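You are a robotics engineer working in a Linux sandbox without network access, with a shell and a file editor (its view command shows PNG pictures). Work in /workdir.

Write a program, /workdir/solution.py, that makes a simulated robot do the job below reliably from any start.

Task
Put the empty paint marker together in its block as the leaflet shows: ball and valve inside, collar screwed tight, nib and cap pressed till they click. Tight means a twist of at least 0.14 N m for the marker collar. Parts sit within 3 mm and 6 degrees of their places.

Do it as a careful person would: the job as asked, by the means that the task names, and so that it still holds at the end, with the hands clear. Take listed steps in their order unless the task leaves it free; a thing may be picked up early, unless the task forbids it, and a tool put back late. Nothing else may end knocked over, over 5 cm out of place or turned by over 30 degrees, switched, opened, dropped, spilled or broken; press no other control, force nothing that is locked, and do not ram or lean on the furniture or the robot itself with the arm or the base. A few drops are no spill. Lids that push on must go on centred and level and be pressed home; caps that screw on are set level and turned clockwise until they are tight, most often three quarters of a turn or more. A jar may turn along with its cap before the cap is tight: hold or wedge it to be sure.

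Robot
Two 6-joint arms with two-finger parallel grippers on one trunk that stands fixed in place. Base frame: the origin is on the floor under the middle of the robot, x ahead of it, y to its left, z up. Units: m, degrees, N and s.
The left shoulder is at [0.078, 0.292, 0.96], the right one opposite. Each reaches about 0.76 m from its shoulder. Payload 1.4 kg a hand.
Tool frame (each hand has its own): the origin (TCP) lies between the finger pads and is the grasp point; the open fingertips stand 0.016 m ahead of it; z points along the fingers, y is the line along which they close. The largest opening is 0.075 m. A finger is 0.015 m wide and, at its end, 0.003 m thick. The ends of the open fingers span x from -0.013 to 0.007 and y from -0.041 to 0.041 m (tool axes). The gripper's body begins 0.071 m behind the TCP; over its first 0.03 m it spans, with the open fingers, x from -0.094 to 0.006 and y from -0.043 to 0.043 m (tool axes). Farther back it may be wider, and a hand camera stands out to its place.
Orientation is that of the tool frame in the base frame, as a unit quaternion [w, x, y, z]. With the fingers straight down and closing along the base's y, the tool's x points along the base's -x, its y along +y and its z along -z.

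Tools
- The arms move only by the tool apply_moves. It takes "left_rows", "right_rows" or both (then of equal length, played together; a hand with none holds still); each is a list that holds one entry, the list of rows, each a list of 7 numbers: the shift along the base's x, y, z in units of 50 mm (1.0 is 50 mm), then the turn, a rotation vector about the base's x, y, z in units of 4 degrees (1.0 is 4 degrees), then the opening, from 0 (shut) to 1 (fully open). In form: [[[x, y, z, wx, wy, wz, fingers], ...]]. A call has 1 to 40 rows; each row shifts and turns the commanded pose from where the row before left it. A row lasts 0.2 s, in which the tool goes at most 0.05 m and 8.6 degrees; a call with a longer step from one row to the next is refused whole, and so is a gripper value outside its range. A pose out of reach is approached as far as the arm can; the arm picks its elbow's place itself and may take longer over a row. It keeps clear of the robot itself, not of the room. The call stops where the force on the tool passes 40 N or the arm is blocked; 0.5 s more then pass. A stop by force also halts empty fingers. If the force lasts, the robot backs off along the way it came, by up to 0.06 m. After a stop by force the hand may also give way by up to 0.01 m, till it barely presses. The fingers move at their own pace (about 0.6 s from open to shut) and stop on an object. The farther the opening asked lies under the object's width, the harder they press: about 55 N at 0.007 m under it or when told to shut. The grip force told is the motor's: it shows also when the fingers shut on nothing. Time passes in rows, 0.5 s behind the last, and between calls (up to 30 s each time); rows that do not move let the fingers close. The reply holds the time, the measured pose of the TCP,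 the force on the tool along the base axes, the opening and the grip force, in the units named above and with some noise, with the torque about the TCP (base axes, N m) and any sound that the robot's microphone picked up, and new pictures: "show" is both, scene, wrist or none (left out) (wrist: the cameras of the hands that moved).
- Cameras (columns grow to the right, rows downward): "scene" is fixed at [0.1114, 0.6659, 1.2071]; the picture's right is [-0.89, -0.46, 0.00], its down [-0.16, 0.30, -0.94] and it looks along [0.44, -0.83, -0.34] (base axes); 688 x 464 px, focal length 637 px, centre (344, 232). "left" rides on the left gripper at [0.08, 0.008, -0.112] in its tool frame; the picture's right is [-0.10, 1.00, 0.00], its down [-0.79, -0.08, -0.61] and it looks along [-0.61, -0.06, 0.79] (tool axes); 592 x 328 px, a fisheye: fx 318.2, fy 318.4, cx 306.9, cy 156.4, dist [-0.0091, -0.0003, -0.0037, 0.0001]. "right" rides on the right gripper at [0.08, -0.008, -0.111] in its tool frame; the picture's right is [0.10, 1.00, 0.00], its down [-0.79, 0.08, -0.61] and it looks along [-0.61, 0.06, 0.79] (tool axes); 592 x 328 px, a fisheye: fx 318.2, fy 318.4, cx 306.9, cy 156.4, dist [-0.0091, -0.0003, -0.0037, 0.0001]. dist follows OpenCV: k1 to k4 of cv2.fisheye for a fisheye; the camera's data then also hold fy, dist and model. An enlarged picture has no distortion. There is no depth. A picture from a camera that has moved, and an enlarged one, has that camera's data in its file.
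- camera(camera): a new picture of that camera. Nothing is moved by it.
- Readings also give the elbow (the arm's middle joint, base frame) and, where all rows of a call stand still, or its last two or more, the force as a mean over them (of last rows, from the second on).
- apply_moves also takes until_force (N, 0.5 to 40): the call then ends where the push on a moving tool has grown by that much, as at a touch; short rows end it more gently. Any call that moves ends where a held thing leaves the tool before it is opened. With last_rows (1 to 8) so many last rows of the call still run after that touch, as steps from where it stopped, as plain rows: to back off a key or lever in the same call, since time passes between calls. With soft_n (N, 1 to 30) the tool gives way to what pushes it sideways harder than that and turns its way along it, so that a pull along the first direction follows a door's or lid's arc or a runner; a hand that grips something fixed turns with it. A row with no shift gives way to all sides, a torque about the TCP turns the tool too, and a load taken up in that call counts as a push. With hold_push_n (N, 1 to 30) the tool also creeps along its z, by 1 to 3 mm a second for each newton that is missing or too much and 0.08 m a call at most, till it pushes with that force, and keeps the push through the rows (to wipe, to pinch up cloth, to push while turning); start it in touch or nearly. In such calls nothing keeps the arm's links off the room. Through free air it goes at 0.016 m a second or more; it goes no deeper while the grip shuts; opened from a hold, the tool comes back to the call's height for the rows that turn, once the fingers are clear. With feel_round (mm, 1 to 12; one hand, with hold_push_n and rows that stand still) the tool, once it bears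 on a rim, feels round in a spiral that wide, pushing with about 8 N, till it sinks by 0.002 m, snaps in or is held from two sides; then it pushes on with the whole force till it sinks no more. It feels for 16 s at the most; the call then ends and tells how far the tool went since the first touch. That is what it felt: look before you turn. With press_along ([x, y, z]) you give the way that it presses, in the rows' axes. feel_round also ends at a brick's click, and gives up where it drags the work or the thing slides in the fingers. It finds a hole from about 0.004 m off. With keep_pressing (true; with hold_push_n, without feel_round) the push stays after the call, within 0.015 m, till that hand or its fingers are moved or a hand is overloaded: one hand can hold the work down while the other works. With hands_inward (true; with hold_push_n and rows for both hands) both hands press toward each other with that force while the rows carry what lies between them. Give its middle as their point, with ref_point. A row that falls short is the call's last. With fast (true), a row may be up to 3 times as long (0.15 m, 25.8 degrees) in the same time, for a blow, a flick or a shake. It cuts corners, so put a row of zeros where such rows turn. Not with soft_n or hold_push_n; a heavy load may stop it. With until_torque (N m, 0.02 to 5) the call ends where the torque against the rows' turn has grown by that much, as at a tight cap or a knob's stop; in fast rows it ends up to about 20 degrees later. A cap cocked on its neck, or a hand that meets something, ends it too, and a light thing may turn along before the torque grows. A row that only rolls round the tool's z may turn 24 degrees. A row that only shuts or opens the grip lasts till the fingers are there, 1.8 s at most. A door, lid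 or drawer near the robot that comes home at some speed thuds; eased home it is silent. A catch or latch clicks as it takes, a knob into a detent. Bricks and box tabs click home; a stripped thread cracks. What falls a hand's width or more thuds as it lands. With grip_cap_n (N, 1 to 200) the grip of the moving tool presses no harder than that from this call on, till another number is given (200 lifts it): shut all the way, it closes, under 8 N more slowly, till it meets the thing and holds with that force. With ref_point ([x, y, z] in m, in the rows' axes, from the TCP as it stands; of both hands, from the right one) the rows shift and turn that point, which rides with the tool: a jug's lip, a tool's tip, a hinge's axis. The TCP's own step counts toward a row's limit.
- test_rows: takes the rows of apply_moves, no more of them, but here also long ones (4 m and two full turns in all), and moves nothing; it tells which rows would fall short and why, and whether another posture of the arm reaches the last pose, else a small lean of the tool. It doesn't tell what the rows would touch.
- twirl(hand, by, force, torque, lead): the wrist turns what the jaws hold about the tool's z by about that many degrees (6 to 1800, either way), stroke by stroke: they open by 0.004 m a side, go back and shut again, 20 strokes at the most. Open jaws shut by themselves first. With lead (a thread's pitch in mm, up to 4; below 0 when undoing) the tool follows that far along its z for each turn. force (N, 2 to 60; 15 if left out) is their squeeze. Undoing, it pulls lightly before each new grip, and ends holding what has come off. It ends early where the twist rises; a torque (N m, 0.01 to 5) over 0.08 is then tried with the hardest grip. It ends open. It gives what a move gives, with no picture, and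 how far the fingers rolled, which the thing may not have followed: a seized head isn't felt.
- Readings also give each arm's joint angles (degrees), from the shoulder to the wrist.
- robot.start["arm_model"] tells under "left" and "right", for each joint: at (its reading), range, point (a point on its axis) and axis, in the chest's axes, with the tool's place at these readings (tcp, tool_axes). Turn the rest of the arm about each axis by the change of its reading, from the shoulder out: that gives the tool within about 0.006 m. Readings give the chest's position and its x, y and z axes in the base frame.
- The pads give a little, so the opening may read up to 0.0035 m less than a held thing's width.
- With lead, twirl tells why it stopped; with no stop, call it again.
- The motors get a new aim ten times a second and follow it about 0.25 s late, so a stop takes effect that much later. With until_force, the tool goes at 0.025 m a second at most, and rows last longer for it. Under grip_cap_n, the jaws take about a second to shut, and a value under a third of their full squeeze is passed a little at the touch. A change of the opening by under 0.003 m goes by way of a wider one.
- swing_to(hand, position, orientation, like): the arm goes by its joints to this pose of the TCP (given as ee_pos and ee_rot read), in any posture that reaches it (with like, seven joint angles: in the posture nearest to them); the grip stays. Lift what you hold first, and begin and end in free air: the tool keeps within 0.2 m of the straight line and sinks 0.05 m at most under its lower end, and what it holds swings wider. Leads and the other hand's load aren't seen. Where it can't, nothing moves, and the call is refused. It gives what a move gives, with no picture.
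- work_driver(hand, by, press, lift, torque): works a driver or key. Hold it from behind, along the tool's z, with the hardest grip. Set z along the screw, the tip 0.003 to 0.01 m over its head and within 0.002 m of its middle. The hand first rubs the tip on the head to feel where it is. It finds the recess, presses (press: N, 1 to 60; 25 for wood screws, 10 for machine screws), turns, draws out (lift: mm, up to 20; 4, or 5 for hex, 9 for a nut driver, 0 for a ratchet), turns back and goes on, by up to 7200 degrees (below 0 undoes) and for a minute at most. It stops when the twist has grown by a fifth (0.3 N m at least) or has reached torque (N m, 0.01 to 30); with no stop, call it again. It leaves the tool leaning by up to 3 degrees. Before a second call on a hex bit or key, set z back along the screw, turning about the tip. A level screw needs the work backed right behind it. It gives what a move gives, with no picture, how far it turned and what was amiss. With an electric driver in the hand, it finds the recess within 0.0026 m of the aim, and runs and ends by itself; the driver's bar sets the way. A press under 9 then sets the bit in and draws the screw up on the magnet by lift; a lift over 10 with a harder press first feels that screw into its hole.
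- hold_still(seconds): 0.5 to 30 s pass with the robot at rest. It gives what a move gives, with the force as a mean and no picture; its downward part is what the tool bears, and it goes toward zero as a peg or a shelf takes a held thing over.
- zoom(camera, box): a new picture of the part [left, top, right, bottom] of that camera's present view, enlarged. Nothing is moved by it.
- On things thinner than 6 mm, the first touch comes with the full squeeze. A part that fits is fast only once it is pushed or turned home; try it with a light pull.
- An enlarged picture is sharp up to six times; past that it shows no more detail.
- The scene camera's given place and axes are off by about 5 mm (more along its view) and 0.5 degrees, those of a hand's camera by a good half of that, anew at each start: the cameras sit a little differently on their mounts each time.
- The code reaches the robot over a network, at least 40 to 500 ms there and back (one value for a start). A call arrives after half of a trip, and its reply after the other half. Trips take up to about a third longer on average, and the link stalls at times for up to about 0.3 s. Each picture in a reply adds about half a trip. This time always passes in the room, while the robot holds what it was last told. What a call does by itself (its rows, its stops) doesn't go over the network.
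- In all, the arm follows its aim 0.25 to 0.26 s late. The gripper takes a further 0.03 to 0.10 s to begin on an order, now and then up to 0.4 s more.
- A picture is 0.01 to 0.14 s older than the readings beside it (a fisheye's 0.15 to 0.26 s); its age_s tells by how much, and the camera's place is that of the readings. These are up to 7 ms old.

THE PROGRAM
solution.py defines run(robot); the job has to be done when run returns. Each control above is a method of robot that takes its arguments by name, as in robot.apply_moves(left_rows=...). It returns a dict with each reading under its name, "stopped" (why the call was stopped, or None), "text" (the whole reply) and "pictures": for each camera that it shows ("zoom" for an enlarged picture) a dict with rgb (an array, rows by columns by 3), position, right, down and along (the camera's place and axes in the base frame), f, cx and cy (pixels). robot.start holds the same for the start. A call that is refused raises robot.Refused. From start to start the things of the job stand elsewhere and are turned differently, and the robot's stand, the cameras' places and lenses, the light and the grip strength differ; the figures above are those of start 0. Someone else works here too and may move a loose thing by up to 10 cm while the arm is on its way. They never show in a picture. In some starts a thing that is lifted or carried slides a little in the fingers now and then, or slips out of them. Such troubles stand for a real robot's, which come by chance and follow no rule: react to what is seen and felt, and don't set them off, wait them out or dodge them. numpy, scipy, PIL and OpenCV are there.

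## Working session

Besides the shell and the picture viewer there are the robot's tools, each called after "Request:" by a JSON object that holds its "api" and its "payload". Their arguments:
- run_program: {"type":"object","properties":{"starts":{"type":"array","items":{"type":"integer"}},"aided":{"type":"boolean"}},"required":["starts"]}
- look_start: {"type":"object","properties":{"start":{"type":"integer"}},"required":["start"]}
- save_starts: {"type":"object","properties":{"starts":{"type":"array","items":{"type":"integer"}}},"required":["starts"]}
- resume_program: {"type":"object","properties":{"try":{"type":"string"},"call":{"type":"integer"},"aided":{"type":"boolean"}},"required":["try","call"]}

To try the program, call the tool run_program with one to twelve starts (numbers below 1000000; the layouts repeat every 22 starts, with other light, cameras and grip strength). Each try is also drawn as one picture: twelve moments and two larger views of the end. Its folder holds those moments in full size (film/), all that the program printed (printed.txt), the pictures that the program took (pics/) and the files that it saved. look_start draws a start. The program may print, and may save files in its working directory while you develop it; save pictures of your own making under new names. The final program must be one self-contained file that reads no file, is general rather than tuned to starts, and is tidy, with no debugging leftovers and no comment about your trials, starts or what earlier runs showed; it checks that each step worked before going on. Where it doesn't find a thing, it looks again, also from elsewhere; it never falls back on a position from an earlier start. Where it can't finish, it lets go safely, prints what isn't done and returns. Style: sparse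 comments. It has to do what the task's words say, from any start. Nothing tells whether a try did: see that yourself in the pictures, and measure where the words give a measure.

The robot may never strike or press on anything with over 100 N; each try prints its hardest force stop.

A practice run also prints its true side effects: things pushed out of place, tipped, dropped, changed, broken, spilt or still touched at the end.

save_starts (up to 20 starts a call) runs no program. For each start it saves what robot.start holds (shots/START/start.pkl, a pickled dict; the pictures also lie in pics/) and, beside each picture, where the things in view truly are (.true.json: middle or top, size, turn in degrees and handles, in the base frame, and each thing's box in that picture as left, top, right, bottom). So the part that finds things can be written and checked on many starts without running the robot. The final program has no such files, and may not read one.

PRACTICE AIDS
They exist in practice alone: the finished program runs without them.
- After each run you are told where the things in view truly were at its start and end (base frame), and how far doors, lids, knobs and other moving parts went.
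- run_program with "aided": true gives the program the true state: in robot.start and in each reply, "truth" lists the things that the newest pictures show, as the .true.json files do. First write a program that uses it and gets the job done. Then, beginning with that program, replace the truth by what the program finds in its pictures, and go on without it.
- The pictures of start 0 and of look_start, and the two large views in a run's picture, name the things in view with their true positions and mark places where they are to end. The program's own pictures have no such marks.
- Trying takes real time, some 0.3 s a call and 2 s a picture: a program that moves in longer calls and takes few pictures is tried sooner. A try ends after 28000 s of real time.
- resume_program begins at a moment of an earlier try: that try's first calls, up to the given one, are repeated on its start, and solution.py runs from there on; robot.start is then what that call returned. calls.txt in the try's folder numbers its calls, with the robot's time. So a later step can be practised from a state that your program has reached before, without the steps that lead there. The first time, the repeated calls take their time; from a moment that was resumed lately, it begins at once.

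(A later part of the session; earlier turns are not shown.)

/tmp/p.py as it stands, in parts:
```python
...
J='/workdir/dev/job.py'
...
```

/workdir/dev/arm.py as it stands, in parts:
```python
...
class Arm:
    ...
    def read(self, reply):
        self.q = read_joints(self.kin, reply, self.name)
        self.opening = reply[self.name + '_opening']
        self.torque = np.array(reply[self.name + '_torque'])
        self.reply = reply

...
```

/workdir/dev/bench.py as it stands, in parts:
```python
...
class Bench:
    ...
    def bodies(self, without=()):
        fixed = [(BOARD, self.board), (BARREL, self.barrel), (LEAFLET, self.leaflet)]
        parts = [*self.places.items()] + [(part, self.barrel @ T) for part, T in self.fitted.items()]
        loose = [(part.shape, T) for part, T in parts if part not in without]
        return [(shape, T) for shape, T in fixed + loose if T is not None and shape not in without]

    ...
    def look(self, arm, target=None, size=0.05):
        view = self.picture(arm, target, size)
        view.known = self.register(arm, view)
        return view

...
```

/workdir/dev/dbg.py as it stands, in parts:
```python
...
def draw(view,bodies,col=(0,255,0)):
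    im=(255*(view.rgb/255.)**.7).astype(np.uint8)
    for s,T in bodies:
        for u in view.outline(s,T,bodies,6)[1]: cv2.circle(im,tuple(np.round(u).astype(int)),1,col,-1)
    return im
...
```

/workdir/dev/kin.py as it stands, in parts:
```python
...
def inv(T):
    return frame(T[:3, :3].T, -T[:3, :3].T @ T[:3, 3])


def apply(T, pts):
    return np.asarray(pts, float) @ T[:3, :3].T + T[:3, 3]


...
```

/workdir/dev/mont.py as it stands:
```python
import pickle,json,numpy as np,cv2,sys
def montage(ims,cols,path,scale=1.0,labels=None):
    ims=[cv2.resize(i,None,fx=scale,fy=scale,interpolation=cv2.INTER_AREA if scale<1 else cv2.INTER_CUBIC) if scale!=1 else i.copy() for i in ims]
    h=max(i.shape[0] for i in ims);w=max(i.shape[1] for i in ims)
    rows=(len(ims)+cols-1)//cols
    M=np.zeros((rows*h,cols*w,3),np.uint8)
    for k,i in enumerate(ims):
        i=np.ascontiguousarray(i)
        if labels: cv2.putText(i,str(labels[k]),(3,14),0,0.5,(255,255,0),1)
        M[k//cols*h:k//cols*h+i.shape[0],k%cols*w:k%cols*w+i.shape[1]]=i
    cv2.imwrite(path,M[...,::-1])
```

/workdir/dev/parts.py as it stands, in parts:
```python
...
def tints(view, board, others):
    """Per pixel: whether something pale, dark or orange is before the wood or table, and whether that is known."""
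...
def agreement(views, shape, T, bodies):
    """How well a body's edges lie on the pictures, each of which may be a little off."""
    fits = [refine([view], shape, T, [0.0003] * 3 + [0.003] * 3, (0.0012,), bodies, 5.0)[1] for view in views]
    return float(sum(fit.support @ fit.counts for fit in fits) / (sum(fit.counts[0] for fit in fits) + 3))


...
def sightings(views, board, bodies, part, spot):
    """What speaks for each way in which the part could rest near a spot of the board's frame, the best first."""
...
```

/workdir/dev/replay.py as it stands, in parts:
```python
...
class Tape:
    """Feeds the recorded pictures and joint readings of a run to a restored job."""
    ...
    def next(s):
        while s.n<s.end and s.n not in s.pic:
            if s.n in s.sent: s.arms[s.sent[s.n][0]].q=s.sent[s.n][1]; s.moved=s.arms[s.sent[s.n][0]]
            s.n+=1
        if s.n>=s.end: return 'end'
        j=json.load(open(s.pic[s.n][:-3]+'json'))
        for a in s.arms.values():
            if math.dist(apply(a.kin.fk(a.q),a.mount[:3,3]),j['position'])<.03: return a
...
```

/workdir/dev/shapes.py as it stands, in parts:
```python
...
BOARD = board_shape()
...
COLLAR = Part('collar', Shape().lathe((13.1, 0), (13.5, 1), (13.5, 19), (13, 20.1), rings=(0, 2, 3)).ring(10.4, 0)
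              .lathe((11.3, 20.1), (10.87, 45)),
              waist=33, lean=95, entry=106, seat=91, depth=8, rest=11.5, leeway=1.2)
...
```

View /workdir/dev/m1.png

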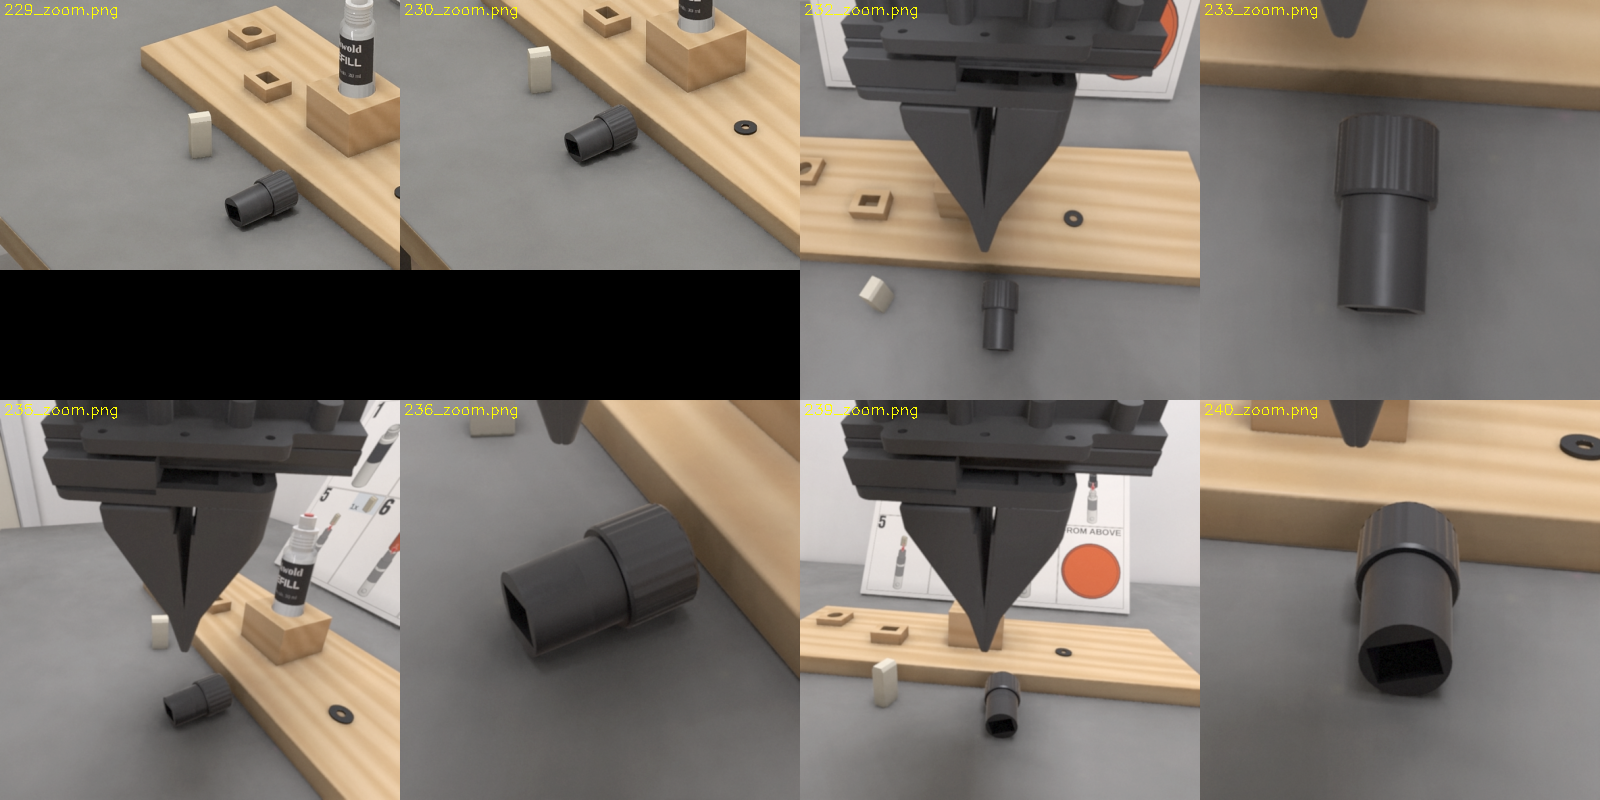

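```bash
cd /workdir && cat dev/replay.py; cat dev/t23.py | head -20; sed -n 29,80p runs/044_start1005/log.txt | grep -E "^(reg|track)" | cut -c1-120
```

```text
import json,re
class Tape:
    """Feeds the recorded pictures and joint readings of a run to a restored job."""
    def __init__(s,d,ck):
        s.d='/workdir/runs/'+d; s.calls=[l.split()[-1] for l in open(s.d+'/calls.txt') if l[0].isdigit()]
        P=sorted(glob.glob(s.d+'/pics/*.png'),key=lambda f:int(f.split('/')[-1].split('_')[0]))
        k=[i for i,c in enumerate(s.calls) if c in('zoom','camera')]; s.pic=dict(zip(k,P[len(P)-len(k):]))
        s.sent=dict(zip([i for i,c in enumerate(s.calls) if c=='apply_moves'],pickle.load(open(s.d+'/sent.pkl','rb'))))
        s.job=restore(f'{s.d}/ck_{ck}.pkl',s); s.arms={a.name:a for a in s.job.bench.arms}
        s.end=min([int(l.split()[2]) for l in open(s.d+'/log.txt') if l.startswith('CHECKP') and int(l.split()[2])>s.n]+[len(s.calls)])
    def next(s):
        while s.n<s.end and s.n not in s.pic:
            if s.n in s.sent: s.arms[s.sent[s.n][0]].q=s.sent[s.n][1]; s.moved=s.arms[s.sent[s.n][0]]
            s.n+=1
        if s.n>=s.end: return 'end'
        j=json.load(open(s.pic[s.n][:-3]+'json'))
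        for a in s.arms.values():
            if math.dist(apply(a.kin.fk(a.q),a.mount[:3,3]),j['position'])<.03: return a
    def zoom(s,camera,box):
        s.next(); f=s.pic[s.n]; s.n+=1; j=json.load(open(f[:-3]+'json')); j['rgb']=cv2.imread(f)[...,::-1].copy()
        j.setdefault('f',j.get('focal_px',j.get('fx'))); return dict(pictures=dict(zoom=j))
exec(open('/workdir/dev/t5.py').read()); exec(open('/workdir/dev/replay.py').read())
L=[]
dv.trace=lambda k,*a: L.append((k,*a))
for s in [29,51,60,61,111,115,43,64,63,76,45][int(sys.argv[1])::2]:
    t=Tape(f'042_start{s}','2scr1'); J=t.job; b=J.bench; holder=None; h=.007; out=[]
    while (e:=t.next())!='end':
        if e is None: t.n+=1; continue
        holder=holder or e
        if e is holder: e.opening=.042; b.look(e); e.opening=.025; e.jaw=0; continue
        e.opening=TURN_GAPE; L.clear()
        try: h=J.height(COLLAR,[e],[h,0,.004])
        except Trouble: out.append('X'); break
        f=[l for l in L if l[0]=='fitted'][-1]; top=apply(inv(b.board)@f[5],.04*UP)*1000
        out.append(f'{h*1000:.1f}({top[0]:.1f},{top[1]:.1f};{f[6].support[0]*100:.0f})')
    print(s,' '.join(out))
track [ 0.01 -0.02  0.    0.    0.    0.07] (0.8529810499170812, 0.7014772509621588)
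reg left [0.] [0.] [0. 0. 0. 0. 0. 0.]
reg left [0.] [0.] [0. 0. 0. 0. 0. 0.]
reg None [0.91] [225.] [-0.3  -0.21 -2.03  0.76 -1.43  0.3 ]
reg left [0.] [0.] [0. 0. 0. 0. 0. 0.]
reg left [0.] [0.] [0. 0. 0. 0. 0. 0.]
reg left [0.] [0.] [0. 0. 0. 0. 0. 0.]
reg left [0.] [0.] [0. 0. 0. 0. 0. 0.]
track [-0.15 -0.14  0.    0.   -0.   -0.4 ] (0.8730157539965279, 0.6860462476467354)
reg right [0.48] [173.] [ 0.85 -0.09  0.72 -5.06 -1.26  1.78]
reg right [0.51] [173.] [ 0.58  0.43  0.84 -2.94 -5.36  4.07]
reg left [0.9] [160.] [-0.36  0.59 -1.63  5.7   2.9  -1.09]
reg left [0.88] [211.] [ 0.67  0.08  1.54 -0.39 -4.86 -1.04]
reg right [0.53] [170.] [ 0.28 -0.08  1.14 -2.42 -6.5  -0.65]
```

```bash
cd /workdir && cat > dev/t26.py <<'EOF'
exec(open('/workdir/dev/t5.py').read()); exec(open('/workdir/dev/replay.py').read())
from mont import montage
t=Tape('044_start1005','2ins1'); J=t.job; b=J.bench; t.n=199; views=[]; wide=[]; part=COLLAR
mid=apply(b.places[part],part.middle)
for k in range(3):
    e=t.next(); e.opening=0.
    wide.append(b.look(e)); views.append(b.look(e,mid,.048)); views[-1].tints=tints(views[-1],b.board,b.bodies([BOARD,*b.places]))
f=sightings(views,b.board,b.bodies([part]),part,apply(inv(b.board),mid))
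print([(s.score,s.support) for s in f],[agreement([v],part.shape,f[0].pose,b.bodies()) for v in views])
ims=[draw(wide[0],[(BOARD,b.board)])]+[draw(v,[(part.shape,f[0].pose),(BOARD,b.board)]) for v in views]+[draw(wide[2],[(BOARD,b.board)])]+[np.uint8(255*v.tints[...,[1,0,3]]*[1,1,.4]) for v in views]
montage([cv2.resize(np.ascontiguousarray(i[::-1,::-1]),(400,400),interpolation=cv2.INTER_AREA) for i in ims],4,'/workdir/dev/m1.png',1,['']*8)
EOF
rm -f dev/m1.png; python dev/t26.py
```

```text
reg right [0.51] [156.] [ 0.78 -0.14  0.51 -4.25 -2.62  1.55]
[(np.float64(0.8549599465246955), 0.5419184323664467), (np.float64(0.6212656992160203), 0.29225838954080363)] [0.12985873019915253, 0.7023491459499834, 0.7895140642532384]
```

View /workdir/dev/m1.png

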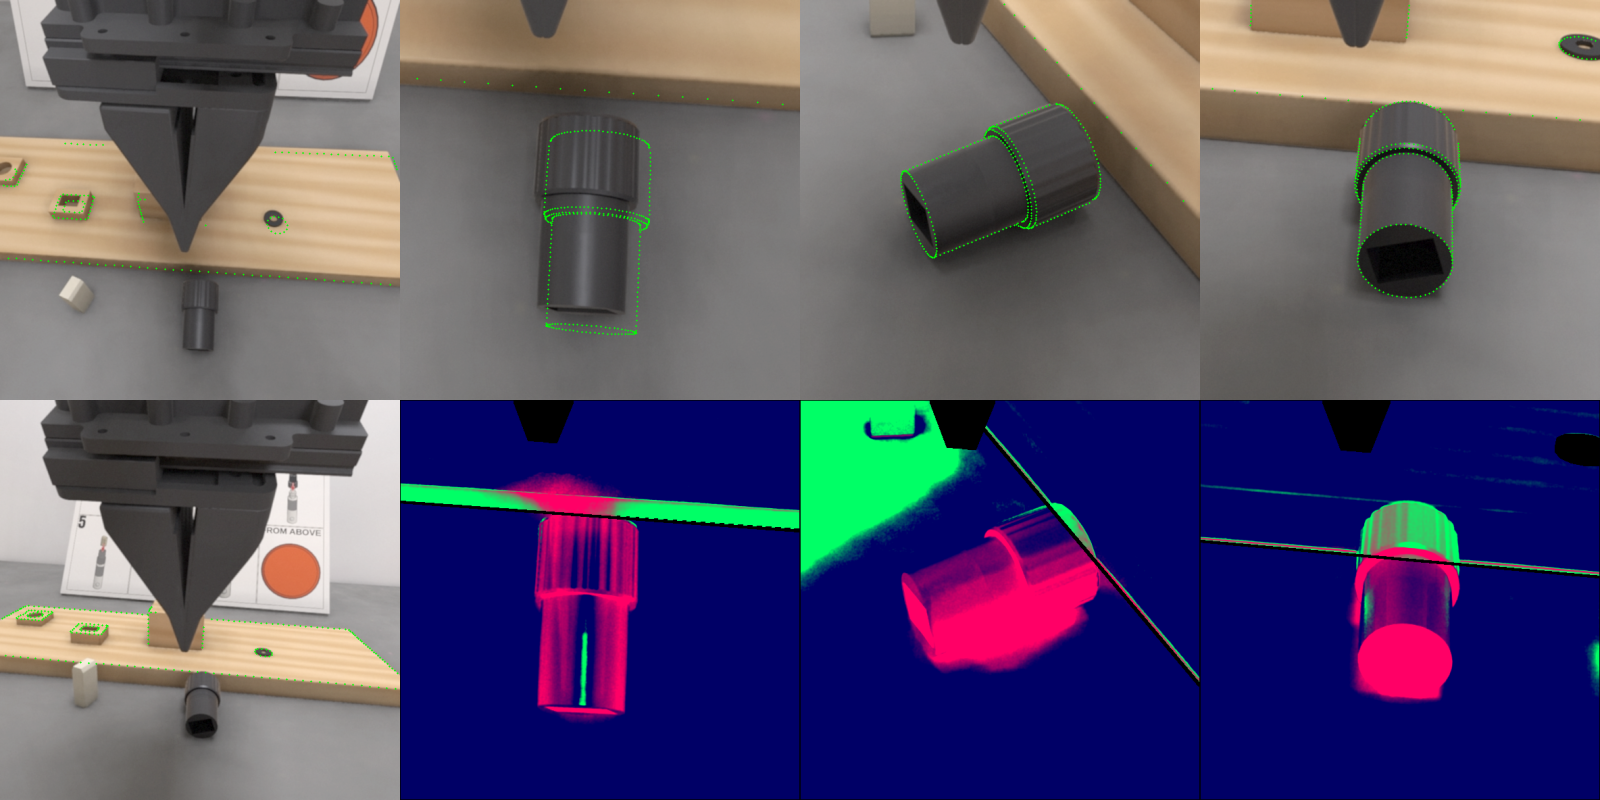

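```bash
cd /workdir && ls dev/*.py | head -50 && wc -l dev/{kin,vis,shapes,find,parts,arm,bench,survey,plan,job,main}.py && cat dev/final.py
```

```text
dev/a1.py
dev/a2.py
dev/a3.py
dev/a4.py
dev/a5.py
dev/a6.py
dev/a7.py
dev/arm.py
dev/b1.py
dev/b2.py
dev/b3.py
dev/b4.py
dev/b5.py
dev/b6.py
dev/b7.py
dev/bench.py
dev/dbg.py
dev/dips.py
dev/dv.py
dev/e1.py
dev/e10.py
dev/e11.py
dev/e12.py
dev/e13.py
dev/e14.py
dev/e15.py
dev/e16.py
dev/e17.py
dev/e18.py
dev/e19.py
dev/e2.py
dev/e3.py
dev/e4.py
dev/e5.py
dev/e6.py
dev/e7.py
dev/e8.py
dev/e9.py
dev/ed.py
dev/final.py
dev/find.py
dev/home.py
dev/job.py
dev/kin.py
dev/low.py
dev/main.py
dev/margins.py
dev/mont.py
dev/parts.py
dev/plan.py
   152 dev/kin.py
   223 dev/vis.py
    94 dev/shapes.py
    92 dev/find.py
   196 dev/parts.py
   257 dev/arm.py
   282 dev/bench.py
   176 dev/survey.py
   235 dev/plan.py
   516 dev/job.py
    10 dev/main.py
  2233 total
import ast,sys,re,collections
src=''.join(open(f'/workdir/dev/{n}.py').read() for n in 'kin vis shapes find parts arm bench survey plan job main'.split())
lines=src.split('\n'); drop=set()
for node in ast.walk(ast.parse(src)):
    if isinstance(node,ast.Expr) and lines[node.lineno-1].strip().startswith('trace('):
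        drop|=set(range(node.lineno-1,node.end_lineno))
src='\n'.join(l for i,l in enumerate(lines) if i not in drop)
a='(mean_support(fit), T, fit)'; assert src.count(a)==1
src=src.replace(a,'(mean_support(fit), T)')
assert 'trace' not in src
tree=ast.parse(src)
open('/workdir/solution.py','w').write(src)
used=collections.Counter()
for n in ast.walk(tree):
    if isinstance(n,ast.Name) and isinstance(n.ctx,ast.Load): used[n.id]+=1
    if isinstance(n,ast.Attribute) and isinstance(n.ctx,ast.Load): used[n.attr]+=1
for n in ast.walk(tree):
    if isinstance(n,(ast.FunctionDef,ast.ClassDef)) and not used[n.name] and n.name not in('run','__init__'): print('unused def',n.name)
    if isinstance(n,ast.Attribute) and isinstance(n.ctx,ast.Store) and not used[n.attr]: print('unused attr',n.attr)
    if isinstance(n,ast.FunctionDef):
        loads={m.id for m in ast.walk(n) if isinstance(m,ast.Name) and isinstance(m.ctx,ast.Load)}
        for m in ast.walk(n):
            name=m.id if isinstance(m,ast.Name) and isinstance(m.ctx,ast.Store) else m.arg if isinstance(m,ast.arg) else None
            if name and name not in loads and name not in('_',): print('unused local',n.name,name)
for n in tree.body:
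    if isinstance(n,ast.Assign):
        for m in ast.walk(n):
            if isinstance(m,ast.Name) and isinstance(m.ctx,ast.Store) and not used[m.id]: print('unused global',m.id)
L=src.split('\n'); print(len(L),'lines;',sum(len(l)>120 for l in L),'over 120; longest',max(map(len,L)))
```

```bash
cd /workdir && cat dev/bench.py dev/survey.py
```

```text
# ---------------------------------------------------------------- the bench: looking and moving about

HOME = np.array([-8, 5, 80, 70, 90, 0]) * DEG
BERTH = np.array([0.02, 0.058, 0.035])  # from things, from the surfaces, from the other arm
UNSEEN_FLOOR = 0.905


def tool_axes(azimuth, tilt):
    """Fingers down, then raised by tilt toward the azimuth, the camera underneath."""
    return rot(azimuth * UP) @ rot([0, math.pi - tilt, 0])


def spacing(a, b):
    """The least distance between two sets of spheres, told up to 0.04 m."""
    for _ in range(2):
        low, high = (b[:, :3] - b[:, 3:]).min(0), (b[:, :3] + b[:, 3:]).max(0)
        a, b = b, a[np.maximum(low - a[:, :3], a[:, :3] - high).max(1) - a[:, 3] < 0.04]
        if not len(b):
            return 0.04
    return min(0.04, (cdist(a[:, :3], b[:, :3]) - a[:, 3:] - b[:, 3]).min())


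class Bench:
    def __init__(self, robot):
        self.robot = robot
        self.lenses = robot.start['pictures']
        self.arms = left, right = Arm(robot, 'left'), Arm(robot, 'right')
        left.mate, right.mate = right, left
        self.scene = camera_pose(robot.start['pictures']['scene'])
        self.scene_doubt, self.scene_known = np.eye(6) * 1e-4, False
        self.table = self.board = self.barrel = self.leaflet = None
        self.places, self.fitted = {}, {}

    def base(self, part):
        return self.barrel @ self.fitted[part.base] if part.base else self.barrel

    def bodies(self, without=()):
        fixed = [(BOARD, self.board), (BARREL, self.barrel), (LEAFLET, self.leaflet)]
        parts = [*self.places.items()] + [(part, self.barrel @ T) for part, T in self.fitted.items()]
        loose = [(part.shape, T) for part, T in parts if part not in without]
        return [(shape, T) for shape, T in fixed + loose if T is not None and shape not in without]

    def obstacles(self, arm, without=(), partner=True):
        """A function that tells how far an arm's spheres stay from things, from the surfaces and from the other arm."""
        solids = []
        for shape, T in self.bodies(without) + [(STAND, np.eye(4))]:
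            berth = {STAND: 0.012, LEAFLET: 0.002}.get(shape, 0.0)
            for k, (points, planes) in enumerate(zip(shape.pieces, shape.planes)):
                points, normals = apply(T, points), planes[:, :3] @ T[:3, :3].T
                slab = int(shape is BOARD and k == 0)
                margin = np.array([0.0015, 0.0015, 0]) * slab
                offsets = planes[:, 3] - normals @ T[:3, 3] - np.abs(planes[:, :3]) @ margin
                solids.append((points.min(0) - margin, points.max(0) + margin, normals.T, offsets, berth, slab))
        low, high = (np.array([s[i] for s in solids]) for i in (0, 1))
        mate = arm.mate
        theirs = mate.spheres(mate.q, mate.opening, mate.load)
        floor = UNSEEN_FLOOR if self.leaflet is None else self.table

        def clearance(spheres):
            p, r = spheres[:, :3], spheres[:, 3]
            least = np.array([0.04, min(0.06, (p[:, 2] - r).min() - floor), 0.1])
            boxes = np.maximum(low - p[:, None], p[:, None] - high).max(-1) - r[:, None]
            for (_, _, normals, offsets, berth, k), box in zip(solids, boxes.T):
                near = box < least[k] + berth
                if near.any():
                    inner = (p[near] @ normals + offsets).max(1) - r[near]
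                    least[k] = min(least[k], np.maximum(inner, box[near]).min() - berth)
            if partner:
                least[2] = spacing(spheres, theirs)
            return least
        return clearance

    def route(self, arm, goal, opening):
        """Joint waypoints of a way to a posture that keeps its distance from everything, or None."""
        clearance = self.obstacles(arm)
        ends = [(q, clearance(arm.spheres(q, opening, arm.load))) for q in (arm.q, goal)]
        slack = min(0.0, arm.slack(arm.q), arm.slack(goal)) - 1e-6

        def clear(q):
            need = np.min([BERTH] + [room + 0.03 * np.abs(q - end).max() for end, room in ends], 0)
            need -= 0.1 * np.abs(need) + 0.001
            return arm.slack(q) > slack and (clearance(arm.spheres(q, opening, arm.load)) > need).all()

        def stretch(a, b):
            steps = np.linspace(a, b, int(np.abs(a - b).max() / (2.5 * DEG)) + 2)
            n = sum(1 for _ in itertools.takewhile(clear, steps[1:]))
            return steps[n], n == len(steps) - 1

        def hints():
            yield from (goal, arm.q)
            for lift, back in ((0.04, 0), (0, 0.05), (0.08, 0.03), (0.03, 0.1), (0.15, 0.05)):
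                for q, _ in ends:
                    T = arm.pose(q)
                    yield arm.reach(shifted(T, lift * UP - back * T[:3, 2]), 4 * DEG)
            rng = np.random.default_rng(1)
            for _ in range(120):
                between = rng.dirichlet([0.5] * 3) @ [arm.q, goal, HOME]
                yield between + rng.normal(size=6) * [12, 12, 18, 20, 20, 20] * DEG
                for tree in trees:
                    yield tree[rng.integers(len(tree))][-1] + rng.normal(size=6) * rng.integers(2, size=6) * 25 * DEG

        trees = [[arm.q]], [[goal]]
        for i, q in enumerate(hints()):
            if q is None:
                continue
            for tree in (trees[i % 2], trees[1 - i % 2]):
                branch = min(tree, key=lambda way: np.abs(way[-1] - q).sum())
                q, joined = stretch(branch[-1], q)
                tree.append(branch + [q])
            if joined:
                way, short = trees[0][-1] + trees[1][-1][-2::-1], []
                while len(way) > 1:
                    way = way[next(k for k in range(len(way) - 1, 0, -1) if k == 1 or stretch(way[0], way[k])[1]):]
                    short.append(way[0])
                return short
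        return None

    def travel(self, arm, goal, opening=None):
        opening = arm.opening if opening is None or arm.load else opening
        way = self.route(arm, goal, max(opening, arm.opening))
        if way is None:
            arm.shunned.append(goal)
            raise Trouble(f'no clear way for the {arm.name} arm')
        if not arm.load:
            arm.jaw = opening
        path = []
        for a, b in zip([arm.q] + way, way):
            span = max(np.abs(b - a).max() / (5 * DEG), math.dist(arm.pose(a)[:3, 3], arm.pose(b)[:3, 3]) / 0.022)
            if span > 0.01:
                path += [a + (b - a) * (1 - math.cos(t)) / 2 for t in np.linspace(0, math.pi, int(span) + 3)[1:]]
        if path:
            arm.follow(path)

    def go(self, arm, T, opening=None):
        if arm.reach(T, 0.0) is None:
            raise Trouble(f'the {arm.name} arm cannot reach its goal')
        self.travel(arm, arm.joints(T), opening)

    def park(self, *arms):
        away = [arm for arm in arms if np.abs(arm.q - HOME).max() > 3 * DEG]
        if len(away) > 1 and not self.route(away[0], HOME, away[0].opening):
            away.reverse()
        for arm in away:
            self.travel(arm, HOME)

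    @staticmethod
    def hidden(eye, target, bodies):
        """The share of a point's surroundings that these bodies hide from an eye."""
        spots = target + np.vstack([np.eye(3), -np.eye(3)[:2]]) * 0.012
        return np.any([shape.hides(apply(inv(T), eye), apply(inv(T), spots), -0.001)
                       for shape, T in [*bodies, (STAND, np.eye(4))]], 0).mean()

    def vantages(self, arm, target, distance, pitch, azimuth, bodies):
        """Postures from which a hand's camera sees a point past its fingertips and the bodies, the best first."""
        radial = bearing(target - arm.kin.point[0])
        wanted = radial if azimuth is None else azimuth
        options = []
        pitches, aim = (np.arange(15, 86, 10) * DEG, 21 * DEG) if pitch else ([0.0], 14 * DEG)
        distances = distance + np.array([0, 0.04, 0.09])
        for turn, p, d in itertools.product(np.arange(-120, 121, 15) * DEG, pitches, distances):
            R = tool_axes(radial + turn, p - aim)
            T = frame(R, target - R @ (arm.mount[:3, 3] + d * np.array([-math.sin(aim), 0, math.cos(aim)])))
            q = arm.reach(T, 5 * DEG)
            if q is not None:
                cost = (wrap(radial + turn - wanted) / 0.7) ** 2 + ((p - pitch) / 0.35) ** 2 + (d - distance) / 0.06
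                options.append((cost, len(options), q, T))
        clearance = self.obstacles(arm)
        scored = [(cost + 8 * self.hidden(apply(T, arm.mount[:3, 3]), target, bodies), i, q)
                  for cost, i, q, T in sorted(options)[:100] if (clearance(arm.spheres(q, 0.0)) > BERTH).all()]
        return [q for _, _, q in sorted(scored)]

    def go_look(self, arm, target, distance, pitch, azimuth=None, bodies=()):
        for q in self.vantages(arm, target, distance, pitch, azimuth, bodies)[:4]:
            if self.route(arm, q, arm.opening):
                self.travel(arm, q, 0.0)
                return True
        return False

    def screens(self, own):
        out = [(STAND, np.eye(4), 0.01)]
        for arm in self.arms:
            out.append((hand_shape(round(arm.opening / MM)), arm.pose(), 0.0012 if arm is own else 0.002))
            if arm is not own:
                links = arm.spheres(arm.q, 0.0)
                shape = Shape()
                for ends in ((0, 3), (3, 8), (8, 9), (-1, -1), (-2, -7)):
                    shape.solid(np.vstack([links[i, :3] + links[i, 3] * BEADS for i in ends]) / MM)
                out.append((shape, np.eye(4), 0.0))
        return out

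    def picture(self, arm, target=None, size=0.05, side=0):
        """An enlarged picture round a point or of one side, by a hand's camera or (arm None) the scene camera."""
        name, C = (arm.name, arm.pose() @ arm.mount) if arm else ('scene', self.scene)
        lens = self.lenses[name]
        limit = np.array(lens['rgb'].shape[1::-1], float)
        middle, half = limit / 2 * (1 + side), limit[1] / 2
        if target is not None:
            local = apply(inv(C), target)
            off = math.hypot(*local[:2]) + 1e-9
            spread = math.atan2(off, local[2]) / off if arm else 1 / local[2]
            middle = np.array([lens['cx'], lens['cy']]) + lens['f'] * spread * local[:2]
            half = np.clip(lens['f'] * math.atan(size / np.linalg.norm(local)), limit[0] / 14, half)
        middle = np.clip(middle, half, limit - half)
        reply = self.robot.zoom(camera=name, box=[float(b) for b in (*(middle - half), *(middle + half))])
        self.arms[0].heard += str(reply.get('heard', ''))
        return View(reply['pictures']['zoom'], C, self.screens(arm))

    def overview(self, arm):
        if arm:
            return self.picture(arm)
        return View(self.robot.camera(camera='scene')['pictures']['scene'], self.scene, self.screens(None))

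    def register(self, arm, view):
        """Fits a picture's camera pose to the board, and learns the arm's true pose from it."""
        C, H, S = arm.camera_model() if arm else (self.scene, None, self.scene_doubt)
        view.pose = C
        ray = C[:3, :3] @ unit(np.r_[view.size / 2 - view.centre, view.f])
        lever = np.c_[np.eye(3), np.cross(np.eye(3), ray * (C[2, 3] - self.table) / max(-ray[2], 0.4)).T]
        spread = math.sqrt(np.linalg.eigvalsh(lever @ S @ lever.T)[-1]) + 0.0004
        fits = []
        for wide in (3, 6, 10):
            fits.append(fit_edges([(view, BOARD, lambda x: C @ inv(nudge(C, x)) @ self.board)], S, wide * spread,
                                  self.bodies(), 2 + (wide * spread > 0.005)))
            if fits[-1].support[0] > 0.75 or fits[-1].counts[0] < 60:
                break
        fit = max(fits, key=mean_support)
        trace('registered', arm, view, fit)
        if mean_support(fit) < 0.52:
            return False
        view.pose = nudge(C, fit.x)
        if arm:
            arm.correct(H, S, fit.x, fit.info)
        else:
            self.scene, self.scene_known = view.pose, True
            self.scene_doubt = np.linalg.inv(np.linalg.inv(S) + fit.info) + np.eye(6) * 1e-8
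        return True

    def anchor(self, arm, view):
        """Registers a picture whose pose is only roughly known."""
        heights = self.board[2, 3] + np.arange(-0.03, 0.031, 0.015)
        seen, support = locate_board(view, heights, bearing(self.board[:3, 0]))
        if support < 0.6 or math.dist(seen[:3, 3], self.board[:3, 3]) > (0.12 if arm else 0.06):
            return False
        true = self.board @ inv(seen) @ view.pose
        if arm:
            arm.doubt = np.diag(arm.BIAS ** 2)
            for _ in range(2):
                C, H, S = arm.camera_model()
                arm.correct(H, S, gap(C, true), np.zeros((6, 6)))
        else:
            self.scene, self.scene_doubt, self.scene_known = true, np.eye(6) * 1e-4, False
        return self.register(arm, view)

    def look(self, arm, target=None, size=0.05):
        view = self.picture(arm, target, size)
        view.known = self.register(arm, view)
        return view

    def set_board(self, seen):
        self.board = level(*seen[:3, 3], bearing(seen[:3, 0]))
        self.barrel, self.table = self.board.copy(), seen[2, 3] - 0.018

    def find_fingers(self, arm):
        """Finds where the camera sits on the hand, from the fingers at three openings."""
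        shots = []
        for opening in (75, 30, 10):
            arm.grip(opening * MM)
            view = self.picture(arm, apply(arm.pose(), (-0.01, 0, 0)), 0.06)
            view.pose, view.screens = arm.mount, []
            shots.append((view, finger_edges(opening)))
        for start in [np.zeros(3), *BEADS * 0.006]:
            T = frame(None, start)
            for reach in (0.012, 0.004, 0.001):
                terms = [(*shot, functools.partial(nudge, T)) for shot in shots]
                fit = fit_edges(terms, [0.005] * 3 + [0.002] * 3, reach)
                T = nudge(T, fit.x)
            if mean_support(fit) > 0.68:
                arm.mount = inv(T) @ arm.mount
                return True
        return False


# ---------------------------------------------------------------- getting to know the bench

class Scout:
    # Rounds of viewpoints: x and y on the board, distance, pitch, turn from straight ahead.
    STATIONS = (((-0.12, 0, 0.34, 28, -25), (0.12, 0, 0.34, 28, 25), (0, 0, 0.27, 58, 30), (0, 0, 0.27, 52, -30)),
                ((-0.16, -0.05, 0.32, 25, 20), (0.16, -0.05, 0.32, 25, -20),
                 (0.1, 0.05, 0.27, 45, 0), (-0.1, 0.05, 0.27, 45, 0)),
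                ((-0.2, 0, 0.4, 40, 0), (0, -0.14, 0.38, 18, 0), (0.2, 0, 0.4, 40, 0), (0, 0.06, 0.28, 20, 0)))

    def __init__(self, bench):
        self.bench, self.rounds, self.misses, self.usual = bench, 0, [], None

    def lookouts(self):
        """Yields each eye once it overlooks the table: the scene camera (None), then the hands from high up."""
        bench = self.bench
        bench.park(*bench.arms)
        yield None
        for y, arm in itertools.product((0, 0.12, -0.12, 0.25, -0.25), bench.arms):
            bench.park(arm.mate)
            if bench.go_look(arm, np.array([0.5, y, 0.75]), 0.47, 35 * DEG):
                yield arm

    def find_board(self):
        """The board's pose, once two pictures agree on it."""
        found = []
        for eye in self.lookouts():
            T, support = locate_board(self.bench.overview(eye), np.arange(0.68, 0.85, 0.02))
            if support > 0.65:
                for d in sorted((gap(T, other) for other in found), key=lambda d: d[:3] @ d[:3]):
                    if np.linalg.norm(d[:3]) < 0.025 * len(found) and abs(d[5]) < 12 * DEG:
                        return nudge(T, d / 2)
                found.append(T)
        raise Trouble('the board was not found')

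    def find_leaflet(self):
        bench = self.bench
        for eye in self.lookouts():
            halves = self.panorama(eye)
            for view in halves and [bench.overview(eye), *halves]:
                T, support = locate_leaflet(view, bench.table, bench.bodies())
                trace('note', 'leaflet', eye and eye.name, support)
                if support > 0.65:
                    return T
        raise Trouble('the leaflet was not found')

    def find_hand(self, arm):
        bench, middle = self.bench, self.bench.board[:3, 3]
        bench.park(arm.mate)
        for pitch, turn in ((35, 0), (20, 30), (45, -30), (45, 20)):
            bench.go_look(arm, middle, 0.42, pitch * DEG, bearing(middle - arm.kin.point[0]) + turn * DEG)
            if bench.find_fingers(arm) and bench.anchor(arm, bench.picture(arm)):
                return
        raise Trouble(f'the {arm.name} hand could not be placed by its camera')

    def track(self):
        """Follows the board and the leaflet by the scene camera if they have slid. Tells how well they fit."""
        bench, found = self.bench, []
        for shape, T in ((BOARD, bench.board), (LEAFLET, bench.leaflet)):
            view = bench.picture(None, apply(T, shape.pieces[0].mean(0)), 0.25)
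            seen, fit = refine([view], shape, T, [0.004, 0.004, 1e-5, 1e-5, 1e-5, 0.02], (0.015, 0.003), bench.bodies())
            found.append((seen if mean_support(fit) > 0.55 else T, mean_support(fit)))
        (board, bench.leaflet), supports = zip(*found)
        trace('note', 'track', gap(bench.board, board) * 1000, supports)
        bench.set_board(board)
        return np.array(supports)

    def panorama(self, eye):
        """The two halves of an eye's view, or nothing if the board is not made out in it."""
        bench = self.bench
        view = bench.picture(eye) if eye else bench.picture(None, bench.board[:3, 3], 0.25)
        if not (bench.register(eye, view) or bench.anchor(eye, view)):
            return []
        if eye:
            halves = [bench.picture(eye, side=side) for side in (-1, 1)]
        else:
            halves = [bench.picture(None, apply(bench.board, (x, 0, 0)), 0.2) for x in (-0.14, 0.14)]
        for half in halves:
            half.pose = view.pose
        return halves

    def tour(self, arm):
        bench, views = self.bench, []
        bench.park(arm.mate)
        for x, y, distance, pitch, turn in self.STATIONS[self.rounds % len(self.STATIONS)]:
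            target = apply(bench.board, (x, y, 0))
            azimuth = bearing(target - arm.kin.point[0]) + turn * DEG
            if bench.go_look(arm, target, distance, pitch * DEG, azimuth, [(LEAFLET, bench.leaflet)]):
                views += self.panorama(arm)
        return views

    def prepare(self):
        bench = self.bench
        self.usual = bench.board = bench.leaflet = None
        bench.places = {}
        bench.set_board(self.find_board())
        trace('note', 'board', bench.board[:3, 3] * 1000, bearing(bench.board[:3, 0]) / DEG)
        for arm in bench.arms:
            self.find_hand(arm)
        bench.leaflet = self.find_leaflet()
        self.search()
        self.usual = self.track() if bench.scene_known else np.zeros(2)

    def search(self):
        bench = self.bench
        views = [view for arm in bench.arms for view in self.tour(arm)]
        bench.park(*bench.arms)
        views += self.panorama(None)
        bench.places = {}
        prior = [0.01, 0.01, 0.001, 0.003, 0.003, 0.03]
        bench.leaflet = refine(views, LEAFLET, bench.leaflet, prior, (0.012, 0.003), bench.bodies(), 14.0)[0]
        loose = [part for part in PARTS if part not in bench.fitted]
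        bench.places = detect(views, bench.board, bench.bodies(), loose, self.misses)
        self.rounds += 1
        trace('note', 'barrel', agreement(views, BARREL, bench.barrel, bench.bodies()))
        if agreement(views, BARREL, bench.barrel, bench.bodies()) < 0.35:
            raise Trouble('the barrel is not seen in its block')

    def in_place(self):
        """Tells whether the board and the leaflet still stand where they did."""
        bench = self.bench
        bench.park(*bench.arms)
        bench.barrel = bench.board.copy()
        if bench.scene_known and self.usual[0] > 0.6:
            return (self.track() > self.usual - 0.3).all()
        return any(bench.look(eye).known for eye in itertools.islice(self.lookouts(), 1, 4))

    def review(self):
        """Searches anew if anything is missed in its place."""
        bench = self.bench
        if self.usual is None or not self.in_place():
            return self.prepare()
        for part, T in bench.places.items() if bench.scene_known else ():
            view = bench.picture(None, apply(T, part.middle))
            if view.sees(apply(T, part.shape.points), bench.bodies([part])).mean() > 0.7:
                support = rest_fit([view], part, T, bench.bodies(), (0.006, 0.002, 0.001))[1]
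                trace('note', 'review', part.name, support)
                if support < 0.35:
                    return self.search()

    def inspect(self, part):
        """Looks at a part closely from two sides and, if it lies, along its length. Tells whether it is there."""
        bench, views = self.bench, []
        T = bench.places[part]
        arm = min(bench.arms, key=lambda a: math.dist(a.kin.point[0], T[:3, 3]))
        bench.park(arm.mate)
        radial = bearing(T[:3, 3] - arm.kin.point[0])

        def close_look(pitch, turn):
            middle = apply(T, part.middle)
            if bench.go_look(arm, middle, 0.2, pitch * DEG, radial + turn, bench.bodies([part])):
                bench.look(arm)
                views.append(bench.look(arm, middle, 0.048))
                views[-1].tints = tints(views[-1], bench.board, bench.bodies([BOARD, *bench.places]))
            return sightings(views, bench.board, bench.bodies([part]), part, apply(inv(bench.board), middle))

        close_look(20, -0.6)
        found = close_look(45, 0.6)
        if found and abs(found[0].pose[2, 2]) < 0.9:
            T = found[0].pose
            found = close_look(58, wrap(bearing(T[:3, 2]) - radial, math.pi))
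        trace('note', 'inspect', part.name, len(views), [np.r_[s.score, s.support, s.pose[2, 2]] for s in found[:3]])
        if found and found[0].support > 0.52 and found[0].score > 0.85:
            bench.places[part] = found[0].pose
            return True
        self.misses.append((part, apply(T, part.middle)))
        return False

    def locate(self, part):
        for searches in itertools.count():
            if part in self.bench.places and self.inspect(part):
                return self.bench.places[part]
            if searches == 2:
                raise Trouble(f'the {part.name} was not found')
            self.search()
```

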